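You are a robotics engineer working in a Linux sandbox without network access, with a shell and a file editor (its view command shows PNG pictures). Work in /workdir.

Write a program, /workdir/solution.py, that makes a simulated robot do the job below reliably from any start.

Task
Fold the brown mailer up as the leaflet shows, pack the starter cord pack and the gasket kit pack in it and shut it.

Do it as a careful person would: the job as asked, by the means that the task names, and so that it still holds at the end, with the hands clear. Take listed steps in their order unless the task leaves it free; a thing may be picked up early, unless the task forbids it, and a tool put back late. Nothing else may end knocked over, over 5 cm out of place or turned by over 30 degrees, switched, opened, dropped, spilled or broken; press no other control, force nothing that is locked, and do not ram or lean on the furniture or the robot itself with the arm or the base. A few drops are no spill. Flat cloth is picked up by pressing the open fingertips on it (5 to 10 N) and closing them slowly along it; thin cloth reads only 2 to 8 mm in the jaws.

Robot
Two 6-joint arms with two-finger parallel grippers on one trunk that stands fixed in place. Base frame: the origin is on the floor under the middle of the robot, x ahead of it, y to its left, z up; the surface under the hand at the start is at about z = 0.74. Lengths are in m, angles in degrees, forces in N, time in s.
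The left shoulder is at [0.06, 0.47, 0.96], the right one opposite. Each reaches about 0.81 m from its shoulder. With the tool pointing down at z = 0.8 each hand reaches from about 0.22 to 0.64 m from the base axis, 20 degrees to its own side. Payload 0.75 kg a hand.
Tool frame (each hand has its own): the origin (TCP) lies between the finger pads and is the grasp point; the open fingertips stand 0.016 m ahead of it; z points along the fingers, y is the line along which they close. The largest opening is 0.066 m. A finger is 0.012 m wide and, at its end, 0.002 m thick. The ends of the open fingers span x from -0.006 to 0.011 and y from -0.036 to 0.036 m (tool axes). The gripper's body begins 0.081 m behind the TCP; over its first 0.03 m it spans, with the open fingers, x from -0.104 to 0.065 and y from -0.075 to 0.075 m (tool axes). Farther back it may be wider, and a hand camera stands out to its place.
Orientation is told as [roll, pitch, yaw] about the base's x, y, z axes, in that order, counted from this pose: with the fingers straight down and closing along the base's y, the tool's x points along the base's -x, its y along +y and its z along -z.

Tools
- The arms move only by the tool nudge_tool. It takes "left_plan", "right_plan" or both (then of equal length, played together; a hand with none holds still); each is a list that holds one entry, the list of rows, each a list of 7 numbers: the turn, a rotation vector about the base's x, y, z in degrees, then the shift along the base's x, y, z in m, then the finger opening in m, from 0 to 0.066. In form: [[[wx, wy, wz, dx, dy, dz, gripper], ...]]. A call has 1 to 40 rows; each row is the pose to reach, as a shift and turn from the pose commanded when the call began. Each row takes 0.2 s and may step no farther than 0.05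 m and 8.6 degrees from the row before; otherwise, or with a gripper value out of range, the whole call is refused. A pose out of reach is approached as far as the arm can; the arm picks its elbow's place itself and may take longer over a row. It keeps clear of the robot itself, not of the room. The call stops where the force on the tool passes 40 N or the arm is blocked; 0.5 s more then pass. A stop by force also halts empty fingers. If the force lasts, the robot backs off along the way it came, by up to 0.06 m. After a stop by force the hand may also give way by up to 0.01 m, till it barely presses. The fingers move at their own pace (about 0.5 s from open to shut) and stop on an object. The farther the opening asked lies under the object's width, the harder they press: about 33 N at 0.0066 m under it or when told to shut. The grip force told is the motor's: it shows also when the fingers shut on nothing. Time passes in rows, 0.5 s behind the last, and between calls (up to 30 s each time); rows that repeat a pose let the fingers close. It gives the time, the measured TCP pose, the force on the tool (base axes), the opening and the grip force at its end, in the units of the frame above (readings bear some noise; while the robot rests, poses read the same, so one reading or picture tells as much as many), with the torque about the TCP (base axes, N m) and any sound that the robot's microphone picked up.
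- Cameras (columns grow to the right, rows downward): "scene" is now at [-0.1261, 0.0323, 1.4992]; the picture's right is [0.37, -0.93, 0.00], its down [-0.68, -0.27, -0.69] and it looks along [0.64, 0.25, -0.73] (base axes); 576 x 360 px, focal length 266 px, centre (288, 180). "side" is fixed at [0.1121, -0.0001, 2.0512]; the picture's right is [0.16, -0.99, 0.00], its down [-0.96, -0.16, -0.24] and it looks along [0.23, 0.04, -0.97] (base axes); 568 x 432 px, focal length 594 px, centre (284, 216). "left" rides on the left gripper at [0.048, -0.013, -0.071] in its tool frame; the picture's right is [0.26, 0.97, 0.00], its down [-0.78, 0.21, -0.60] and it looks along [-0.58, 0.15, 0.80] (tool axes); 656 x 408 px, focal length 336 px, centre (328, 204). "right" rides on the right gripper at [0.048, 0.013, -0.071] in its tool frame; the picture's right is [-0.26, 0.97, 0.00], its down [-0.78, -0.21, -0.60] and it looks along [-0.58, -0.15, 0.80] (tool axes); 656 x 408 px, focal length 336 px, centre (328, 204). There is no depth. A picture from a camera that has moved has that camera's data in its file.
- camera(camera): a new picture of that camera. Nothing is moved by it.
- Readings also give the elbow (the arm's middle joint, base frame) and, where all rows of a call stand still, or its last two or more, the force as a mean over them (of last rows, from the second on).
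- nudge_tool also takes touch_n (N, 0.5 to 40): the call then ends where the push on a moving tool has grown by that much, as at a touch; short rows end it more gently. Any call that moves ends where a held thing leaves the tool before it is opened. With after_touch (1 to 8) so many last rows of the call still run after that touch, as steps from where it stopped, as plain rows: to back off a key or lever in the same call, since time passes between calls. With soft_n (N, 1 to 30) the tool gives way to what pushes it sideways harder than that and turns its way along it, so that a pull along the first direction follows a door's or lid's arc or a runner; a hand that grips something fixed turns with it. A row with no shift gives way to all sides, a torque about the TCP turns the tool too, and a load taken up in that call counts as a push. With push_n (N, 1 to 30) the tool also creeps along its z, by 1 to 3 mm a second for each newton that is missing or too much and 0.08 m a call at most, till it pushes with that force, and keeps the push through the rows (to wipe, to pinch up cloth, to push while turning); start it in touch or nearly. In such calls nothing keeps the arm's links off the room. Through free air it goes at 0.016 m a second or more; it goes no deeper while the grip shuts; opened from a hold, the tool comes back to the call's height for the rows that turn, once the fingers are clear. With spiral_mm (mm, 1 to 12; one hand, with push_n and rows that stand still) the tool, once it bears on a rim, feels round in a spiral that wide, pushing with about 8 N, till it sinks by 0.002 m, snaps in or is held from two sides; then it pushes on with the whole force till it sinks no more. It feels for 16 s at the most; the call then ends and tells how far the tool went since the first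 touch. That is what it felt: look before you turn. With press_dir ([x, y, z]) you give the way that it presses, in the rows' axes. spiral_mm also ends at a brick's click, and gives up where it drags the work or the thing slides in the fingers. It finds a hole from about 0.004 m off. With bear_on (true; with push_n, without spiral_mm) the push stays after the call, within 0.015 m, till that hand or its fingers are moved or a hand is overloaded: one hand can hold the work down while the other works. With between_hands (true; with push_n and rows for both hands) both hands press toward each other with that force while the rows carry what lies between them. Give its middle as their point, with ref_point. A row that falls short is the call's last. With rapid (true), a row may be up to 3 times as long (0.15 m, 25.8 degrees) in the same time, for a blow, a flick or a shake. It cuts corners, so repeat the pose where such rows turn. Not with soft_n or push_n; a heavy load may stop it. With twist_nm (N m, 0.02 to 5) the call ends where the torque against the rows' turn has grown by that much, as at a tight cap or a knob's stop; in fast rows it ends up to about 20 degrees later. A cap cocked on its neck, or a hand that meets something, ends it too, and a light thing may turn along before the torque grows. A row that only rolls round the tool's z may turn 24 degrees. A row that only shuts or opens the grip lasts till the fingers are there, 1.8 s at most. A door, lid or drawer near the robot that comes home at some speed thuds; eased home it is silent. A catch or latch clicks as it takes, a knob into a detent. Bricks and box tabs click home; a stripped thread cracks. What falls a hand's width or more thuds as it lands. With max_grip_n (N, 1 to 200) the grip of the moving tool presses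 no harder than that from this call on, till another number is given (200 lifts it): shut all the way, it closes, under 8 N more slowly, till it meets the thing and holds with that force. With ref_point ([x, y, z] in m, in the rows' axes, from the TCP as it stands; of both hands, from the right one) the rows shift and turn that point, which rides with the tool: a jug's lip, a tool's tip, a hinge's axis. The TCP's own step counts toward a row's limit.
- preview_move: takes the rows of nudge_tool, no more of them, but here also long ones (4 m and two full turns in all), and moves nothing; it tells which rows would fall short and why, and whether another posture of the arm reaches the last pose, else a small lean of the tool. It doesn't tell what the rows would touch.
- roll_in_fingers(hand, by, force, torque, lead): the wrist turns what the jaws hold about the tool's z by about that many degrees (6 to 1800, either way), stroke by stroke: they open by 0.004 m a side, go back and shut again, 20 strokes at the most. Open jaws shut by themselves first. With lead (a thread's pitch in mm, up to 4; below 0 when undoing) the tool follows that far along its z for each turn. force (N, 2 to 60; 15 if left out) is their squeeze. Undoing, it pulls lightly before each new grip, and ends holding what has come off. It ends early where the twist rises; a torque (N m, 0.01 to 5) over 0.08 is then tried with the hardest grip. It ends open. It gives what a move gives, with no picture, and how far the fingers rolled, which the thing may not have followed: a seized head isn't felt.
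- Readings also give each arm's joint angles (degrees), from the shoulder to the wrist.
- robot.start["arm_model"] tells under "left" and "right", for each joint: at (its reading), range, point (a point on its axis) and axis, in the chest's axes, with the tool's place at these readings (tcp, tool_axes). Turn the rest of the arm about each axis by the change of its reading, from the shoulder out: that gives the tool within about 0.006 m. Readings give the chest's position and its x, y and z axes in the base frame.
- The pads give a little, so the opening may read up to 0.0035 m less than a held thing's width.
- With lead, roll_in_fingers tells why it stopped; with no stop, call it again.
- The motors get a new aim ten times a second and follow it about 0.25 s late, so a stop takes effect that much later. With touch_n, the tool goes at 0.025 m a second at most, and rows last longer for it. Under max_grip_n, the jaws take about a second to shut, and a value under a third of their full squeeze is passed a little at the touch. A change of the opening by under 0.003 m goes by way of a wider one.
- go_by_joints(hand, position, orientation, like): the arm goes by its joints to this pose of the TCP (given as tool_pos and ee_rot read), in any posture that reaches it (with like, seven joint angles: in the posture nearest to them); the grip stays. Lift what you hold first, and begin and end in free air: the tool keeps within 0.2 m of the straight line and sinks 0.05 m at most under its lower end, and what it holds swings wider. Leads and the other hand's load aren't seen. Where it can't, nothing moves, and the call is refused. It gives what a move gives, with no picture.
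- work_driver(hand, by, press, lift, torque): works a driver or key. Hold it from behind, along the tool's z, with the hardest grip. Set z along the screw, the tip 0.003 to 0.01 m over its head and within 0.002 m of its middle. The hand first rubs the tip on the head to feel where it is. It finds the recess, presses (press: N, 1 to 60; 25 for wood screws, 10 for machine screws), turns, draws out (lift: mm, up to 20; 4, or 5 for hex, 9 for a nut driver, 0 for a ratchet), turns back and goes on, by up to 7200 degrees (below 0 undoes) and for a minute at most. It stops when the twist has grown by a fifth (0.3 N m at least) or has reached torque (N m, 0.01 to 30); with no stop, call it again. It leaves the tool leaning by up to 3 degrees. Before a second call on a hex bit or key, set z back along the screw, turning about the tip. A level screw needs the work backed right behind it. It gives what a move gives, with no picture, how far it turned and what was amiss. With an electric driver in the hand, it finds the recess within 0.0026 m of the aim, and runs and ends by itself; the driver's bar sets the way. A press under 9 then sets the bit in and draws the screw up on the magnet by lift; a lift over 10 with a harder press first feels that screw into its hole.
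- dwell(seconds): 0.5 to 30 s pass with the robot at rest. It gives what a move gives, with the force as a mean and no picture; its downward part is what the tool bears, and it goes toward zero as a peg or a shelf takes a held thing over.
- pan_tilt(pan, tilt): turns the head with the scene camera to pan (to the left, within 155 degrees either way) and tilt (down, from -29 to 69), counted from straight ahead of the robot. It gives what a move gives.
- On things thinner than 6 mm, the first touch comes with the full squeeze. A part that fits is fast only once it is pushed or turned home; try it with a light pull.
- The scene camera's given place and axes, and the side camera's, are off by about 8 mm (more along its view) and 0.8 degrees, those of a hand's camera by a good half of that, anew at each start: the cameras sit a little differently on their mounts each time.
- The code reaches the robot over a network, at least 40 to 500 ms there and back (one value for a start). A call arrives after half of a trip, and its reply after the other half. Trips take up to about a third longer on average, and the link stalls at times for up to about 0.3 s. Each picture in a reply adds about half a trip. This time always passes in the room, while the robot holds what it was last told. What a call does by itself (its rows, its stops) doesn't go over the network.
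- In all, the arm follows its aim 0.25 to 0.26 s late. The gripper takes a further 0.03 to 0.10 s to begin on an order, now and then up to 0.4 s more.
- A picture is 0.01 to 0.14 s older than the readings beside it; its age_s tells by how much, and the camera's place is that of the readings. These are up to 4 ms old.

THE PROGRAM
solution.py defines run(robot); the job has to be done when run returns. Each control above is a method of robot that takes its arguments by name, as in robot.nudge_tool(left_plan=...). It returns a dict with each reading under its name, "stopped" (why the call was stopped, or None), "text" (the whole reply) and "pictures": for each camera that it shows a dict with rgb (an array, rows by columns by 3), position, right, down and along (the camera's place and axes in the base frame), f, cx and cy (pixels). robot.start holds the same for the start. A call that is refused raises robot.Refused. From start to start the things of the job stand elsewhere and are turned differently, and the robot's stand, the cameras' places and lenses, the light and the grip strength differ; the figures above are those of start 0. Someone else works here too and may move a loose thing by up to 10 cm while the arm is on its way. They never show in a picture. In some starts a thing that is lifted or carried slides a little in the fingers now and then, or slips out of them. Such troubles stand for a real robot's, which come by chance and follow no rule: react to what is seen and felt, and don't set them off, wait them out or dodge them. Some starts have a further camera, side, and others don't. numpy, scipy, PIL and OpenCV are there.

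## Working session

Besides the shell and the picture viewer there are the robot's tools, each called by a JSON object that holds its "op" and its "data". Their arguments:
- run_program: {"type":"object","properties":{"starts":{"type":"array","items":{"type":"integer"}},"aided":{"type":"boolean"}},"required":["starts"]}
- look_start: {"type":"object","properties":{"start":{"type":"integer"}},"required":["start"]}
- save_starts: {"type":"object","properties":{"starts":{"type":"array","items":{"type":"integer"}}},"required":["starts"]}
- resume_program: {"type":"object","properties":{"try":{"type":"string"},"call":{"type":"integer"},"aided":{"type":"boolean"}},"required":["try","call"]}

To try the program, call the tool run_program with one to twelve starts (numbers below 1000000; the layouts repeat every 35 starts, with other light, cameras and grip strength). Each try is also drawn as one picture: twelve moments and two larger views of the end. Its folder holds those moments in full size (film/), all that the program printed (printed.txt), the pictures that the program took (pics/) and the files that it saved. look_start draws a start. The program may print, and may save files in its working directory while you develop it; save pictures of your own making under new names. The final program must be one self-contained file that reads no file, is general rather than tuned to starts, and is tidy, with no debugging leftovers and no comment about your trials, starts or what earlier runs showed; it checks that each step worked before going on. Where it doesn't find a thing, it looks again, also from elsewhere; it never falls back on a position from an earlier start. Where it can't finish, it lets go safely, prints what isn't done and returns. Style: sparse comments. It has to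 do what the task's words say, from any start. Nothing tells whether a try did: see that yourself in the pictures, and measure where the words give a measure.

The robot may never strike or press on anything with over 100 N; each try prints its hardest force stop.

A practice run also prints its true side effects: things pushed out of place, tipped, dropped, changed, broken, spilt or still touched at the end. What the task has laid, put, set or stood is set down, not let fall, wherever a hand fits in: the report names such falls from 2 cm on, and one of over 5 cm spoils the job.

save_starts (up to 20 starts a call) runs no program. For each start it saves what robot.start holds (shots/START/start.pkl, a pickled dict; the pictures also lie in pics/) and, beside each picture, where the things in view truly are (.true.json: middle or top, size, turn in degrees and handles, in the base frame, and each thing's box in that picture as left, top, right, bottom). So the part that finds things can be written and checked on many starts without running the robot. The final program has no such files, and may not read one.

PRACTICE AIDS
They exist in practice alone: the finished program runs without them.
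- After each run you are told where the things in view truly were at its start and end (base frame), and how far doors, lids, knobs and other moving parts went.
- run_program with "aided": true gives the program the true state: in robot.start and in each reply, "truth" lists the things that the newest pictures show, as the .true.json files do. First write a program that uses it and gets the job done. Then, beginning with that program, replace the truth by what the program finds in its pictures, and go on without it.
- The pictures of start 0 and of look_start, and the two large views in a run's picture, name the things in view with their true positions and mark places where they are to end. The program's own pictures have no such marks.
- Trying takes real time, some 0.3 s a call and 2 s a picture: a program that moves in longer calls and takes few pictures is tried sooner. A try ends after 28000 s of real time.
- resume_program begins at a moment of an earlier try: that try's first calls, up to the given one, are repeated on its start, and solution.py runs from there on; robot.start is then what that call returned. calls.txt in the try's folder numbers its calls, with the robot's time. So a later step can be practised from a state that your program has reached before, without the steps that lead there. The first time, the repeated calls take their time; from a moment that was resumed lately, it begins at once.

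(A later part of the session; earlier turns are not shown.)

```bash
cd /workdir/dev; wc -l *.py
```

```text
    11 aid.py
    16 an.py
   235 arm.py
   105 bot.py
    17 e1.py
    46 e10.py
    26 e11.py
    46 e12.py
     7 e13.py
    10 e14.py
    22 e15.py
     8 e16.py
    26 e17.py
    12 e18.py
     3 e19.py
    31 e2.py
     4 e20.py
     7 e21.py
     3 e22.py
    13 e23.py
     4 e24.py
    13 e25.py
     4 e26.py
    23 e3.py
    25 e4.py
    25 e5.py
    43 e6.py
    20 e7.py
    50 e8.py
    18 e9.py
    57 ex.py
    38 fake.py
    38 geo.py
   280 job.py
   264 job_v1.py
   284 job_v2.py
    74 kin.py
     4 lib.py
    81 model.py
    23 prim.py
   120 see.py
    13 sheet.py
    28 srch.py
    13 t1.py
    30 t10.py
    29 t11.py
    17 t12.py
    11 t13.py
    13 t14.py
    13 t15.py
    12 t16.py
     6 t17.py
     9 t18.py
    15 t19.py
    60 t2.py
    10 t20.py
    22 t21.py
    10 t22.py
     9 t23.py
     9 t24.py
    10 t25.py
    10 t26.py
    28 t27.py
     8 t28.py
    16 t29.py
    18 t3.py
    29 t30.py
    13 t31.py
     4 t32.py
    17 t33.py
     6 t34.py
    12 t35.py
    10 t36.py
    32 t4.py
    19 t5.py
    21 t6.py
    28 t7.py
    69 t8.py
    35 t9.py
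  2850 total
```

```bash
cd /workdir/dev; cat kin.py model.py see.py
```

```text
import numpy as np
from scipy.spatial.transform import Rotation as Rot

DOWN = np.diag([-1.0, 1.0, -1.0])
SIGN = {"left": 1.0, "right": -1.0}
UPPER, FORE, HAND = np.hypot(0.3, 0.06), 0.3, 0.2
KINK = np.degrees(np.arctan2(0.06, 0.3))


def unit(v):
    v = np.asarray(v, float)
    return v / np.linalg.norm(v)


def rot(axis, deg):
    axis = np.eye(3)["xyz".index(axis)] if isinstance(axis, str) else unit(axis)
    return Rot.from_rotvec(axis * np.radians(deg)).as_matrix()


def from_rpy(rpy):
    return Rot.from_euler("xyz", rpy, degrees=True).as_matrix() @ DOWN


def to_rpy(R):
    return Rot.from_matrix(R @ DOWN).as_euler("xyz", degrees=True)


def pose(p, R):
    T = np.eye(4)
    T[:3, :3], T[:3, 3] = R, p
    return T


def shoulder(hand):
    return np.array([0.06, 0.47 * SIGN[hand], 0.96])


def fk(hand, q):
    s = -SIGN[hand]
    R1 = rot("z", s * q[0])
    R2 = R1 @ rot("y", q[1])
    e = shoulder(hand) + R2 @ [0.06, 0, 0.3]
    R3 = R2 @ rot("y", q[2])
    w = e + R3 @ [0, 0, FORE]
    R6 = R3 @ rot("z", s * q[3]) @ rot("y", q[4]) @ rot("z", s * q[5])
    return pose(w + R6 @ [0, 0, HAND], R6), e, w


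def ik(hand, T, flip=False):
    s = -SIGN[hand]
    d = T[:3, 3] - HAND * T[:3, 2] - shoulder(hand)
    r, L = np.hypot(d[0], d[1]), np.linalg.norm(d)
    if L >= UPPER + FORE:
        return None
    q1 = s * np.degrees(np.arctan2(d[1], d[0]))
    a = np.degrees(np.arccos((UPPER**2 + L**2 - FORE**2) / (2 * UPPER * L)))
    b = np.degrees(np.arccos((L**2 - UPPER**2 - FORE**2) / (2 * UPPER * FORE)))
    q2 = np.degrees(np.arctan2(r, d[2])) - a - KINK
    q3 = b + KINK
    W = (rot("z", s * q1) @ rot("y", q2 + q3)).T @ T[:3, :3]
    u, v, w = Rot.from_matrix(W).as_euler("ZYZ", degrees=True)
    if flip:
        u, v, w = u - 180 * np.sign(u), -v, w - 180 * np.sign(w)
    return np.array([q1, q2, q3, s * u, v, s * w])


def jacobian(hand, q):
    s = -SIGN[hand]
    T, e, w = fk(hand, q)
    R1 = rot("z", s * q[0])
    R3 = R1 @ rot("y", q[1] + q[2])
    axes = [np.array([0, 0, s]), R1[:, 1], R1[:, 1], s * R3[:, 2], (R3 @ rot("z", s * q[3]))[:, 1], s * T[:3, 2]]
    at = [shoulder(hand)] * 2 + [e, w, w, w]
    return np.array([[*np.cross(a, T[:3, 3] - p), *a] for a, p in zip(axes, at)]).T
import cv2

THICK = 0.003


def _mirror(pts):
    return [(x, -y) for x, y in pts[::-1]]


def _panels():
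    # name: parent, a point on the crease, its axis, outline in the flat blank (mm)
    notch = [(-119.5 + 10 * np.cos(a), 10 * np.sin(a)) for a in np.radians([90, 54, 18, -18, -54, -90])]
    corner = [(263.5 + 22 * np.sin(a), 55 + 22 * np.cos(a)) for a in np.radians([0, 22.5, 45, 67.5, 90])]
    P = {
        "base": (None, None, None, [(-56.5, -93.2), (56.5, -93.2), (56.5, 93.2), (-56.5, 93.2)]),
        "front": ("base", (-56.5, 0), (0, 1, 0), [(-56.5, -90), (-56.5, 90), (-119.5, 90)] + notch + [(-119.5, -90)]),
        "back": ("base", (56.5, 0), (0, -1, 0), [(56.5, -90), (119.6, -90), (119.6, 90), (56.5, 90)]),
        "lid": ("back", (119.6, 0), (0, -1, 0), [(119.6, -82), (229.3, -82), (229.3, 82), (119.6, 82)]),
        "tuck": ("lid", (229.3, 0), (0, -1, 0), [(229.3, -77)] + _mirror(corner)[::-1] + corner[::-1] + [(229.3, 77)]),
    }
    ear = [(59.5, 90), (117.3, 90), (115.5, 116), (101, 141.5), (62.8, 141.5), (59.5, 138)]
    sides = {
        "fear": ("front", 90, [(-x, y) for x, y in ear[::-1]]),
        "bear": ("back", 90, ear),
        "outer": ("base", 93.2, [(-57.5, 93.2), (57.5, 93.2), (57.5, 156.3), (-57.5, 156.3)]),
        "top": ("outer", 156.3, [(-53.4, 156.3), (53.4, 156.3), (53.4, 163.2), (-53.4, 163.2)]),
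        "inner": ("top", 163.2, [(-53.4, 163.2), (53.4, 163.2), (50.5, 223.4), (-50.5, 223.4)]),
        "wing": ("lid", 82, [(121.5, 82), (221.5, 82), (203, 135), (168, 135), (152, 125.7), (136, 112), (125, 96)]),
    }
    for name, (parent, y, pts) in sides.items():
        for side, s in (("L", 1), ("R", -1)):
            P[name + side] = (parent + side if parent in sides else parent, (0, s * y), (s, 0, 0), pts if s > 0 else _mirror(pts))
    out = {}
    for k, (parent, at, axis, pts) in P.items():
        pts = np.array(pts, float) / 1000
        if np.sum(pts[:, 0] * np.roll(pts[:, 1], -1) - pts[:, 1] * np.roll(pts[:, 0], -1)) < 0:
            pts = pts[::-1]
        out[k] = (parent, at and np.array([*at, 0.0]) / 1000, axis, np.column_stack([pts, np.zeros(len(pts))]))
    return out


PANELS = _panels()
SLOTS = [np.array([(x + dx, y + dy, 0) for dx, dy in ((-12, -2.3), (-12, 2.3), (12, 2.3), (12, -2.3))]) / 1000 for x in (-30, 30) for y in (-86.4, 86.4)]


def fold(angles):
    T = {"base": np.eye(4)}
    for k, (parent, at, axis, _) in PANELS.items():
        if parent:
            R = rot(axis, angles.get(k, 0.0))
            T[k] = T[parent] @ pose(at - R @ at, R)
    return T


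def apply(T, X):
    return np.asarray(X) @ T[:3, :3].T + T[:3, 3]


def inv(T):
    return pose(-T[:3, :3].T @ T[:3, 3], T[:3, :3].T)


def twist(v):
    return pose(v[3:6], Rot.from_rotvec(v[:3]).as_matrix())


def rim_points(spacing=0.004):
    X, N, K = [], [], []
    polys = [(k, p[3]) for k, p in PANELS.items()]
    flat = [(p[:, :2] * 1000).astype(np.float32) for _, p in polys]
    for k, pts in polys + [("base", s) for s in SLOTS]:
        slot = any(pts is s for s in SLOTS)
        for a, b in zip(pts, np.roll(pts, -1, 0)):
            L = np.linalg.norm(b - a)
            n = np.array([b[1] - a[1], a[0] - b[0], 0]) / L
            m = max(1, int(L / spacing))
            for t in (np.arange(m) + 0.5) / m:
                x = a + t * (b - a)
                if slot or all(cv2.pointPolygonTest(f, tuple((x + d * n)[:2] * 1000), False) < 0 for f in flat for d in (0.001, 0.004)):
                    X.append(x), N.append(n), K.append(k)
    return np.array(X), np.array(N), np.array(K)
from scipy.ndimage import map_coordinates
from scipy.optimize import least_squares

TABLE = 0.74
MID = TABLE + THICK / 2
MOUNT = {h: pose([0.048, -0.0128 * s, -0.0712 - 0.0008 * s], Rot.from_matrix(
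    [[0.256 * s, -0.7757, -0.5769], [0.9667, 0.2054 * s, 0.1527 * s], [0, -0.5968, 0.8024]]).as_matrix()) for h, s in SIGN.items()}
FINGER = np.array([[16.5, 19.6, -25], [8.2, 2.4, 15.6], [8.2, 0, 15.6], [-1.5, 0, 15.6], [-21.5, 5.5, -40]]) / 1000
RIM_X, RIM_N, RIM_K = rim_points()
RIM_X[:, 2] = THICK / 2


def flat(x, y, yaw):
    return pose([x, y, MID], rot("z", yaw))


def untwist(T):
    return np.r_[Rot.from_matrix(T[:3, :3]).as_rotvec(), T[:3, 3]]


class View:
    def __init__(self, pic):
        self.f, self.c = pic["f"], np.array([pic["cx"], pic["cy"]]) - 0.5
        self.told = pose(pic["position"], Rot.from_matrix(np.column_stack([pic["right"], pic["down"], pic["along"]])).as_matrix())
        self.rgb = cv2.GaussianBlur(np.asarray(pic["rgb"], np.float32), (0, 0), 0.7)
        self.grey = self.rgb.mean(2)
        self.tan = self.rgb[..., 0] - self.rgb[..., 2]
        self.hidden = np.zeros(self.grey.shape, np.uint8)

    def project(self, Y):
        return Y[..., :2] / np.maximum(Y[..., 2:], 1e-3) * self.f + self.c

    def rays(self, uv):
        return np.column_stack([(uv - self.c) / self.f, np.ones(len(uv))])

    def clear(self, uv, margin=4):
        H, W = self.grey.shape
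        ok = (uv[:, 0] > margin) & (uv[:, 0] < W - margin) & (uv[:, 1] > margin) & (uv[:, 1] < H - margin)
        ok[ok] = self.hidden[uv[ok, 1].astype(int), uv[ok, 0].astype(int)] == 0
        return ok

    def edges(self, image, Y, along, reach):
        """Where the image falls most steeply across the projected edges: points, normals, heights."""
        uv = self.project(Y)
        d = self.project(Y + 1e-4 * along) - uv
        n = np.column_stack([-d[:, 1], d[:, 0]]) / (np.linalg.norm(d, axis=1)[:, None] + 1e-12)
        s = np.arange(-reach - 2, reach + 2.01, 0.5)
        Q = uv[:, None] + s[None, :, None] * n[:, None]
        profile = map_coordinates(image, [Q[..., 1], Q[..., 0]], order=1, mode="nearest")
        fall, s = profile[:, :-4] - profile[:, 4:], s[2:-2]
        i, j = np.arange(len(Y)), (fall * np.exp(-0.5 * (s / reach) ** 2)).argmax(1).clip(2, len(s) - 3)
        w = np.stack([np.maximum(fall[i, j + k] - 0.5 * fall[i, j], 0) for k in range(-2, 3)], 1) + 1e-9
        return uv + (s[j] + 0.5 * (w @ np.arange(-2, 3)) / w.sum(1))[:, None] * n, n, fall[i, j]

    def settle(self, M, X, found, n, scale, prior, start=None):
        """The pose M (camera from thing) that lays the points X on the found edges."""
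        for _ in range(4):
            Y = apply(M, X)
            r = ((found - self.project(Y)) * n).sum(1)
            g = np.column_stack([n, -(n * Y[:, :2]).sum(1) / Y[:, 2]]) * self.f / Y[:, 2:]
            J = np.hstack([np.cross(Y, g), g])
            w = 1 / (1 + (r / scale) ** 2)
            info = J.T @ (J * w[:, None])
            pull = 0 if start is None else prior * untwist(start @ inv(M))
            M = twist(np.linalg.solve(info + np.diag(prior), J.T @ (w * r) + pull)) @ M
        return M, r, info


def finger_edges(gap):
    X, D = [], []
    for s in (1, -1):
        V = (FINGER + [0, gap / 2, 0]) * [1, s, 1]
        for a, b, n in ((0, 1, 24), (2, 3, 8), (3, 4, 24)):
            X.append(V[a] + ((np.arange(n) + 0.5) / n)[:, None] * (V[b] - V[a]))
            D.append(np.tile(s * unit(V[b] - V[a]), (n, 1)))
    return np.vstack(X), np.vstack(D)


def find_mount(hand, views, gap):
    """The hand camera's true place in the tool frame, from the outline of the open fingers."""
    X, D = finger_edges(gap)
    v, dark = views[0], -np.mean([v.grey for v in views], 0)
    start, best = inv(MOUNT[hand]), (-1, None)
    for dx, dy, dz in [(0, 0, 0)] + [0.007 * s * e for e in np.eye(3) for s in (1, -1)]:
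        M = pose([dx, dy, dz], np.eye(3)) @ start
        for reach in (40, 25, 12, 6, 3):
            found, n, height = v.edges(dark, apply(M, X), D @ M[:3, :3].T, reach)
            ok = (height > 12) & (found[:, 0] > 4) & (found[:, 0] < dark.shape[1] - 4) & (found[:, 1] < dark.shape[0] - 4)
            M, r, _ = v.settle(M, X[ok], found[ok], n[ok], 0.25 * reach, np.array([2e4] * 3 + [3e4] * 3), start)
        if (np.abs(r) < 1).sum() > best[0]:
            best = ((np.abs(r) < 1).sum(), M)
    return inv(best[1]), best[0] / len(X)


def finger_hull(gap, s):
    pts = [(8.2, 0, 16), (8.2, 2.4, 16), (-1.5, 0, 16), (-1.5, 2.4, 16), (26, 5, -40), (19, 21, -30), (22, 24, -40),
           (-21.5, 5, -40), (-16, 24, -40), (31, 6, -52), (31, 25, -52), (-26, 6, -52), (-26, 25, -52)]
    return (np.array(pts) / 1000 + [0, gap / 2, 0]) * [1, s, 1]


def hide_fingers(view, mount, gap):
    for s in (1, -1):
        uv = view.project(apply(inv(mount), finger_hull(gap, s)))
        cv2.fillConvexPoly(view.hidden, cv2.convexHull(np.clip(uv, -2e4, 2e4).astype(np.int32)), 1)
    view.hidden = cv2.dilate(view.hidden, np.ones((9, 9), np.uint8))


def fit_flat(view, M, reaches=(12, 6, 4, 3)):
    """Refines M (camera from flat blank) on the blank's rim; gives M, its information and the share of the rim that fits."""
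    along, floor = np.cross([0, 0, 1], RIM_N), 0.18 * np.percentile(view.tan, 97)
    for reach in reaches:
        Y = apply(M, RIM_X)
        seen = (Y[:, 2] > 0.03) & view.clear(view.project(Y))
        if seen.sum() < 20:
            return M, np.zeros((6, 6)), 0.0, 0
        found, n, height = view.edges(view.tan, Y[seen], along[seen] @ M[:3, :3].T, reach)
        ok = (height > floor) & view.clear(found)
        M, r, info = view.settle(M, RIM_X[seen][ok], found[ok], n[ok], 0.2 * reach, np.array([1e3] * 3 + [1e4] * 3))
    good = int((np.abs(r) < 1.5).sum())
    return M, info, good / seen.sum(), good
```

```bash
cd /workdir/dev; cat arm.py ex.py aid.py
```

```text
import pickle
HANDS = ("left", "right")
OPEN = 0.066
STICK = np.array([0.15, 1.02, 0.48, 0.17, 0.24, 0.21])
SPRING = np.array([130, 265, 227, 35, 37, 10.4])
LIMITS = np.array([(-170, 170), (-100, 68), (20, 175), (-170, 170), (8, 122), (-172, 172)])


class Failed(Exception):
    pass


def between(A, B, t):
    turn = Rot.from_matrix(B[:3, :3] @ A[:3, :3].T).as_rotvec()
    return pose(A[:3, 3] + t * (B[:3, 3] - A[:3, 3]), Rot.from_rotvec(t * turn).as_matrix() @ A[:3, :3])


def apart(A, B):
    return np.linalg.norm(B[:3, 3] - A[:3, 3]), np.degrees(Rot.from_matrix(B[:3, :3] @ A[:3, :3].T).magnitude())


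def shift(T, d):
    return pose(T[:3, 3] + d, T[:3, :3])


def tool(z, y):
    z = unit(z)
    y = unit(np.asarray(y, float) - np.dot(y, z) * z)
    return np.column_stack([np.cross(y, z), y, z])


def sag(q):
    """Degrees by which gravity bends the shoulder and the elbow beyond their command."""
    up, fore = np.sin(np.radians([q[1] + KINK, q[1] + q[2]]))
    return np.array([0, 0.38 + 0.95 * up + 0.35 * fore, 0.33 * fore, -0.15, 0, 0])


class Arm:
    """One arm: its calibration, and the command that the robot holds for it."""

    def __init__(self, name):
        self.name, self.sign = name, SIGN[name]
        self.errors = np.zeros(12)
        self.mount = MOUNT[name]
        self.stick, self.bias = STICK.copy(), np.zeros(6)
        self.grip = OPEN
        self.cmd = self.aim = self.q = None

    def stand(self, errors=None):
        e, c = self.errors if errors is None else errors, shoulder(self.name)
        R = Rot.from_rotvec(e[6:9]).as_matrix()
        return pose(c - R @ c + e[9:12], R)

    def true(self, q, errors=None):
        e = self.errors if errors is None else errors
        return self.stand(e) @ fk(self.name, q + e[:6])[0]

    def joints_for(self, T):
        q = ik(self.name, inv(self.stand()) @ T)
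        return None if q is None else q - self.errors[:6]

    def reaches(self, T):
        q = self.joints_for(T)
        return q is not None and bool(np.all((q > LIMITS[:, 0]) & (q < LIMITS[:, 1])))

    def pressing(self, T, force):
        """The aim with which the tool, held up at T, pushes with this force."""
        q = self.joints_for(T)
        return self.true(q + np.degrees(jacobian(self.name, q)[:3].T @ force / SPRING))

    @property
    def at(self):
        return self.true(self.q)


class Rig:
    def __init__(self, robot):
        self.robot = robot
        self.arms = {h: Arm(h) for h in HANDS}
        self.mem = {}
        self.clicks = 0
        self.log = []
        self.note(robot.start)
        for h, a in self.arms.items():
            a.cmd, a.aim = self.told(h), a.at
        self.log = []
        if self.r["time"] > 0:
            import glob
            n, k = map(int, open("/workdir/dev/resume.txt").read().split()[:2])
            L = [pickle.load(open(f, "rb"))[:k] for f in glob.glob(f"/workdir/runs/{n:03d}_*/lite.pkl")]
            self.log = L[0]
            arms, self.mem = pickle.loads(self.log[-1]["state"])
            for h in HANDS:
                self.arms[h].__dict__.update(arms[h], q=self.arms[h].q)
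            print("resumed", n, k, self.r["time"], self.log[-1]["time"])
            for h, a in self.arms.items():
                self.command(h, a.cmd)

    def snap(self):
        if self.log:
            self.log[-1]["state"] = pickle.dumps(({h: a.__dict__ for h, a in self.arms.items()}, self.mem))

    def save(self):
        self.snap()
        pickle.dump(self.log, open("log.pkl", "wb"))
        pickle.dump([{k: v for k, v in e.items() if k not in ("pictures", "cam")} for e in self.log], open("lite.pkl", "wb"))

    def told(self, h):
        return pose(self.r[h + "_tool_pos"], from_rpy(self.r[h + "_ee_rot"]))

    def note(self, reply):
        self.r = reply
        self.clicks += reply["text"].partition("heard:")[2].count("click")
        self.log.append(dict(reply))
        for h, a in self.arms.items():
            read, q = np.delete(reply[h + "_joint angles"], 2), ik(h, self.told(h))
            a.q = q if q is not None and np.abs(q - read).max() < 0.7 else read
        return reply

    def gap(self, h):
        return self.r[h + "_finger_gap"]

    def look(self, camera, tag=""):
        self.snap()
        r = self.robot.camera(camera=camera)
        self.log.append(dict(self.r, **{k: v for k, v in r.items() if k in ("pictures", "truth")}, tag=tag, cam=camera, time=self.r["time"] + 1e-3))
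        self.r = dict(self.r, truth=r.get("truth"))
        view = View(r["pictures"][camera])
        if camera in HANDS:
            hide_fingers(view, self.arms[camera].mount, self.gap(camera))
        return view

    def head(self, pan, tilt):
        self.snap()
        self.note(self.robot.pan_tilt(pan=float(pan), tilt=float(tilt)))

    def wait(self, seconds):
        self.snap()
        self.note(self.robot.dwell(seconds=seconds))

    def command(self, h, C):
        self.snap()
        self.note(self.robot.go_by_joints(hand=h, position=C[:3, 3].tolist(), orientation=to_rpy(C[:3, :3]).tolist(), like=np.insert(ik(h, C), 2, 0.0).tolist()))
        self.arms[h].cmd = C

    def jump(self, h, T):
        a = self.arms[h]
        self.command(h, fk(h, a.joints_for(T))[0])
        a.aim = T

    def commands(self, h, poses):
        """The poses to command so that the true tool follows the given ones in spite of friction and sag."""
        a, out = self.arms[h], []
        last, way = a.q, np.zeros(6)
        for T in poses:
            q = a.joints_for(T)
            if q is None:
                raise Failed(f"the {h} hand can't reach {np.round(T[:3, 3], 3)}")
            way = np.clip(way + (q - last) / 0.06, -1, 1)
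            last = q
            out.append(fk(h, q + way * a.stick - sag(q) - a.bias)[0])
        return out

    def move(self, step=0.03, turn=7.0, hold=0, grip=None, by_joints=False, **options):
        """Takes the true tools through the poses given as left= and right=, with one opening for each or for all."""
        ways = {h: options.pop(h) for h in HANDS if h in options}
        ways = {h: [w] if isinstance(w, np.ndarray) else list(w) for h, w in ways.items()}
        count = len(next(iter(ways.values())))
        poses, gaps = {h: [self.arms[h].aim] for h in ways}, {h: [self.arms[h].grip] for h in ways}
        for k in range(count):
            ends = {h: (poses[h][-1], w[k]) for h, w in ways.items()}
            n = max(max(d / step, t / turn) for d, t in (apart(*e) for e in ends.values()))
            if by_joints:
                n = max(n, *(np.abs(self.arms[h].joints_for(A) - self.arms[h].joints_for(B)).max() / turn for h, (A, B) in ends.items()))
            n = max(1, int(np.ceil(n - 1e-6)))
            for h, (A, B) in ends.items():
                a, parts = self.arms[h], (np.arange(n) + 1) / n
                if by_joints:
                    qa, qb = a.joints_for(A), a.joints_for(B)
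                    poses[h] += [a.true(qa + (qb - qa) * t) for t in parts]
                else:
                    poses[h] += [between(A, B, t) for t in parts]
                g = (grip or {}).get(h, a.grip)
                gaps[h] += [g] * n if np.isscalar(g) else list(gaps[h][-1] + (g[k] - gaps[h][-1]) * parts)
        for g in gaps.values():
            for i in range(1, len(g) - 1):
                if min(abs(g[i] - g[i - 1]), abs(g[-1] - g[i]) or 1) < 0.0033:
                    g[i] = g[i - 1]
        poses, gaps = ({h: p[1:] + p[-1:] * hold for h, p in d.items()} for d in (poses, gaps))
        wanted = {h: [self.arms[h].cmd] + self.commands(h, p) for h, p in poses.items()}
        rows = []
        for i in range(len(next(iter(poses.values())))):
            n = int(max(max(d / 0.049, t / 8.4) for d, t in (apart(c[i], c[i + 1]) for c in wanted.values()))) + 1
            rows += [{h: (between(c[i], c[i + 1], (k + 1) / n), poses[h][i], gaps[h][i]) for h, c in wanted.items()} for k in range(n)]
        for i in range(0, len(rows), 40):
            if stopped := self.send(rows[i:i + 40], options):
                return stopped

    def send(self, rows, options):
        self.snap()
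        plans = {}
        for h in rows[0]:
            C = self.arms[h].cmd
            plans[h + "_plan"] = [[[*np.degrees(Rot.from_matrix(T[:3, :3] @ C[:3, :3].T).as_rotvec()).tolist(),
                                    *(T[:3, 3] - C[:3, 3]).tolist(), float(np.clip(g, 0, OPEN))] for T, _, g in (r[h] for r in rows)]]
        reply = self.note(self.robot.nudge_tool(**plans, **options))
        stopped = reply["stopped"] or next((line for line in reply["text"].splitlines() if "out of reach" in line), None)
        if stopped:
            print("STOP", stopped)
        for h, a in self.arms.items():
            if h in rows[0]:
                a.cmd, a.aim, a.grip = (fk(h, a.q - sag(a.q))[0], a.at, rows[-1][h][2]) if stopped else rows[-1][h]
        if stopped:
            for h, a in self.arms.items():
                self.command(h, a.cmd)
        return stopped


def calibrate(arms, sights, blank):
    """Fits each arm's joint offsets and stand, and the blank's place, to sights of (hand, joints, M, information)."""
    spread = np.r_[3, 2, 3, 8, 3, 5, [0.006] * 3, [0.005] * 3]
    slack = np.diag([0.0012] * 3 + [0.0004] * 3) ** 2
    roots = [np.linalg.cholesky(np.linalg.inv(np.linalg.inv(info + 1e-3 * np.eye(6)) + slack)).T for _, _, _, info in sights]

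    def misses(x):
        B = flat(*x[24:])
        return [L @ untwist(M @ inv(B) @ arms[h].true(q, x[12 * HANDS.index(h):][:12]) @ arms[h].mount) for (h, q, M, _), L in zip(sights, roots)]

    def cost(x):
        return np.concatenate([m / (1 + m @ m / 40) ** 0.25 for m in misses(x)] + [x[:24] / np.tile(spread, 2), (x[24:] - blank) / [0.05, 0.05, 10]])

    x = least_squares(cost, np.r_[arms["left"].errors, arms["right"].errors, blank], x_scale=np.r_[spread, spread, 0.01, 0.01, 2]).x
    for i, h in enumerate(HANDS):
        arms[h].errors = x[12 * i:12 * i + 12]
    return x[24:], np.array([np.linalg.norm(m) for m in misses(x)])

import builtins
_out = open('out.txt', 'w')
def print(*a, **k):
    builtins.print(*a, **k, file=_out, flush=True)
SHORT = {'front wall':'front','back wall':'back','lid':'lid','tuck flap':'tuck'}
for _s,_S in (('left','L'),('right','R')):
    SHORT.update({_s+' front ear':'fear'+_S,_s+' back ear':'bear'+_S,_s+' outer wall':'outer'+_S,_s+' wall top':'top'+_S,_s+' inner wall':'inner'+_S,_s+' lid wing':'wing'+_S})
def angs(r):
    return {SHORT.get(t['name'][13:],t['name']):t['now'] for t in r.get('truth') or [] if 'now' in t}
def tbox(r):
    t=[t for t in r.get('truth') or [] if t['name']=='brown mailer']
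    return t[0] if t else None
def boxT(r):
    t=tbox(r); return pose([*t['centre'][:2],0.7415],rot('z',t['yaw']+90))
def st(b,h,tag='',keys=None,finger=0):
    r=b.r; t=tbox(r); A=angs(r); a=b.arms[h]
    d=(a.at[:3,3]-a.aim[:3,3])*1000
    B=b.mem.get('B',np.eye(4)); tip=apply(inv(B)@a.at,[0.003,finger*(b.gap(h)/2+0.001),0.0156])*1000+[0,0,1.5]
    print(f'#{len(b.log)}',tag,h[0],'tip',tip.round(1),'err',d.round(0),'F',np.round(r[h+'_ft_force']),'g%.0f'%(b.gap(h)*1000),'box',t and ([round(v*1000) for v in t['centre']],round(t['yaw']+90),t['tilt'] or ''),' '.join(f'{k}={v:.0f}' for k,v in sorted(A.items()) if abs(v)>0.7 and (keys is None or k in keys)), [l for l in r['text'].splitlines() if 'sound' in l or 'click' in l] or '')
def at_tip(p,R,gap=0.0,finger=0):
    return pose(np.asarray(p)-R@[0.0033,finger*(gap/2+0.001),0.0156],R)
def lean(direction,tilt,spin=0):
    d=unit([direction[0],direction[1],0]); t=np.radians(tilt)
    z=d*np.sin(t)+np.array([0,0,-np.cos(t)])
    return tool(z,-d*np.cos(t)-np.array([0,0,np.sin(t)]))@rot('z',spin)
def mm(*v): return np.array(v,float)/1000
def loadcal(b,n):
    c,blank,b0=pickle.load(open(f'/workdir/dev/cal_{n}.pkl','rb'))
    for h in HANDS:
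        a=b.arms[h]; a.errors,a.mount=c[h]; a.aim=a.at
    b.mem['B']=flat(*blank)
np.set_printoptions(suppress=True,linewidth=200)
def run(robot):
    b = Rig(robot)
    try: go(b,robot)
    except Exception:
        import traceback; print(traceback.format_exc()[-300:])
    finally: b.save()
def truthB(b):
    return b.mem['C']@boxT(b.r)
def loadcal(b,n):
    c,blank,b0=pickle.load(open(f'/workdir/dev/cal_{n}.pkl','rb'))
    for h in HANDS:
        a=b.arms[h]; a.errors,a.mount=c[h]; a.aim=a.at
    b.mem['B']=flat(*blank); b.mem['C']=flat(*blank)@inv(flat(*b0))
def xyyaw(B): return np.r_[B[:2,3],np.degrees(np.arctan2(B[1,0],B[0,0]))]
cs=lambda a:np.cos(np.radians(a)); sn=lambda a:np.sin(np.radians(a))
def park(h): return pose([0.30,0.30*SIGN[h],0.93],DOWN)
def fest(b,h):
    a=b.arms[h]; J=jacobian(h,a.q)[:3]; C=J@np.diag(1/SPRING)@J.T
    return np.linalg.solve(C,a.aim[:3,3]-a.at[:3,3])
def st(b,h,tag='',keys=None,finger=0):
    r=b.r; t=tbox(r); A=angs(r); a=b.arms[h]
    B=b.mem.get('B',np.eye(4)); tip=apply(inv(B)@a.at,[0.003,finger*(b.gap(h)/2+0.001),0.0156])*1000+[0,0,1.5]
    f=lambda v,n=0:'('+','.join(f'%.{n}f'%x for x in v)+')'
    print(f'#{len(b.log)}',tag,h[0],'tip',f(tip,1),'push',f(B[:3,:3].T@fest(b,h),1),'F%.0f'%np.linalg.norm(r[h+'_ft_force']),'g%.0f'%(b.gap(h)*1000),t and f([t['centre'][0]*1000,t['centre'][1]*1000,t['yaw']+90])+(f" z{t['centre'][2]*1000:.0f} t{t['tilt']}" if t['tilt'] else ''),' '.join(f'{k}={v:.0f}' for k,v in sorted(A.items()) if abs(v)>0.7 and (keys is None or k in keys)), [l for l in r['text'].splitlines() if 'sound' in l or 'click' in l] or '')

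def _observe(j):
    b=j.rig
    j.B=b.mem['B']=truthB(b); j.angles.update(b.mem.setdefault('A',{})); j.angles.update(angs(b.r)); b.mem['A']=dict(j.angles)
Job.observe=_observe
def _st(j,s,tag='',f=0):
    j.rig.mem['A']={**j.rig.mem.get('A',{}),**angs(j.rig.r)}
    st(j.rig,NAME[s],tag,finger=f)
Job.st=_st
def mk(b):
    j=Job(b); j.holding=b.mem.setdefault('holding',{}); j.angles={k:0. for k in PANELS if k!='base'}; return j
```

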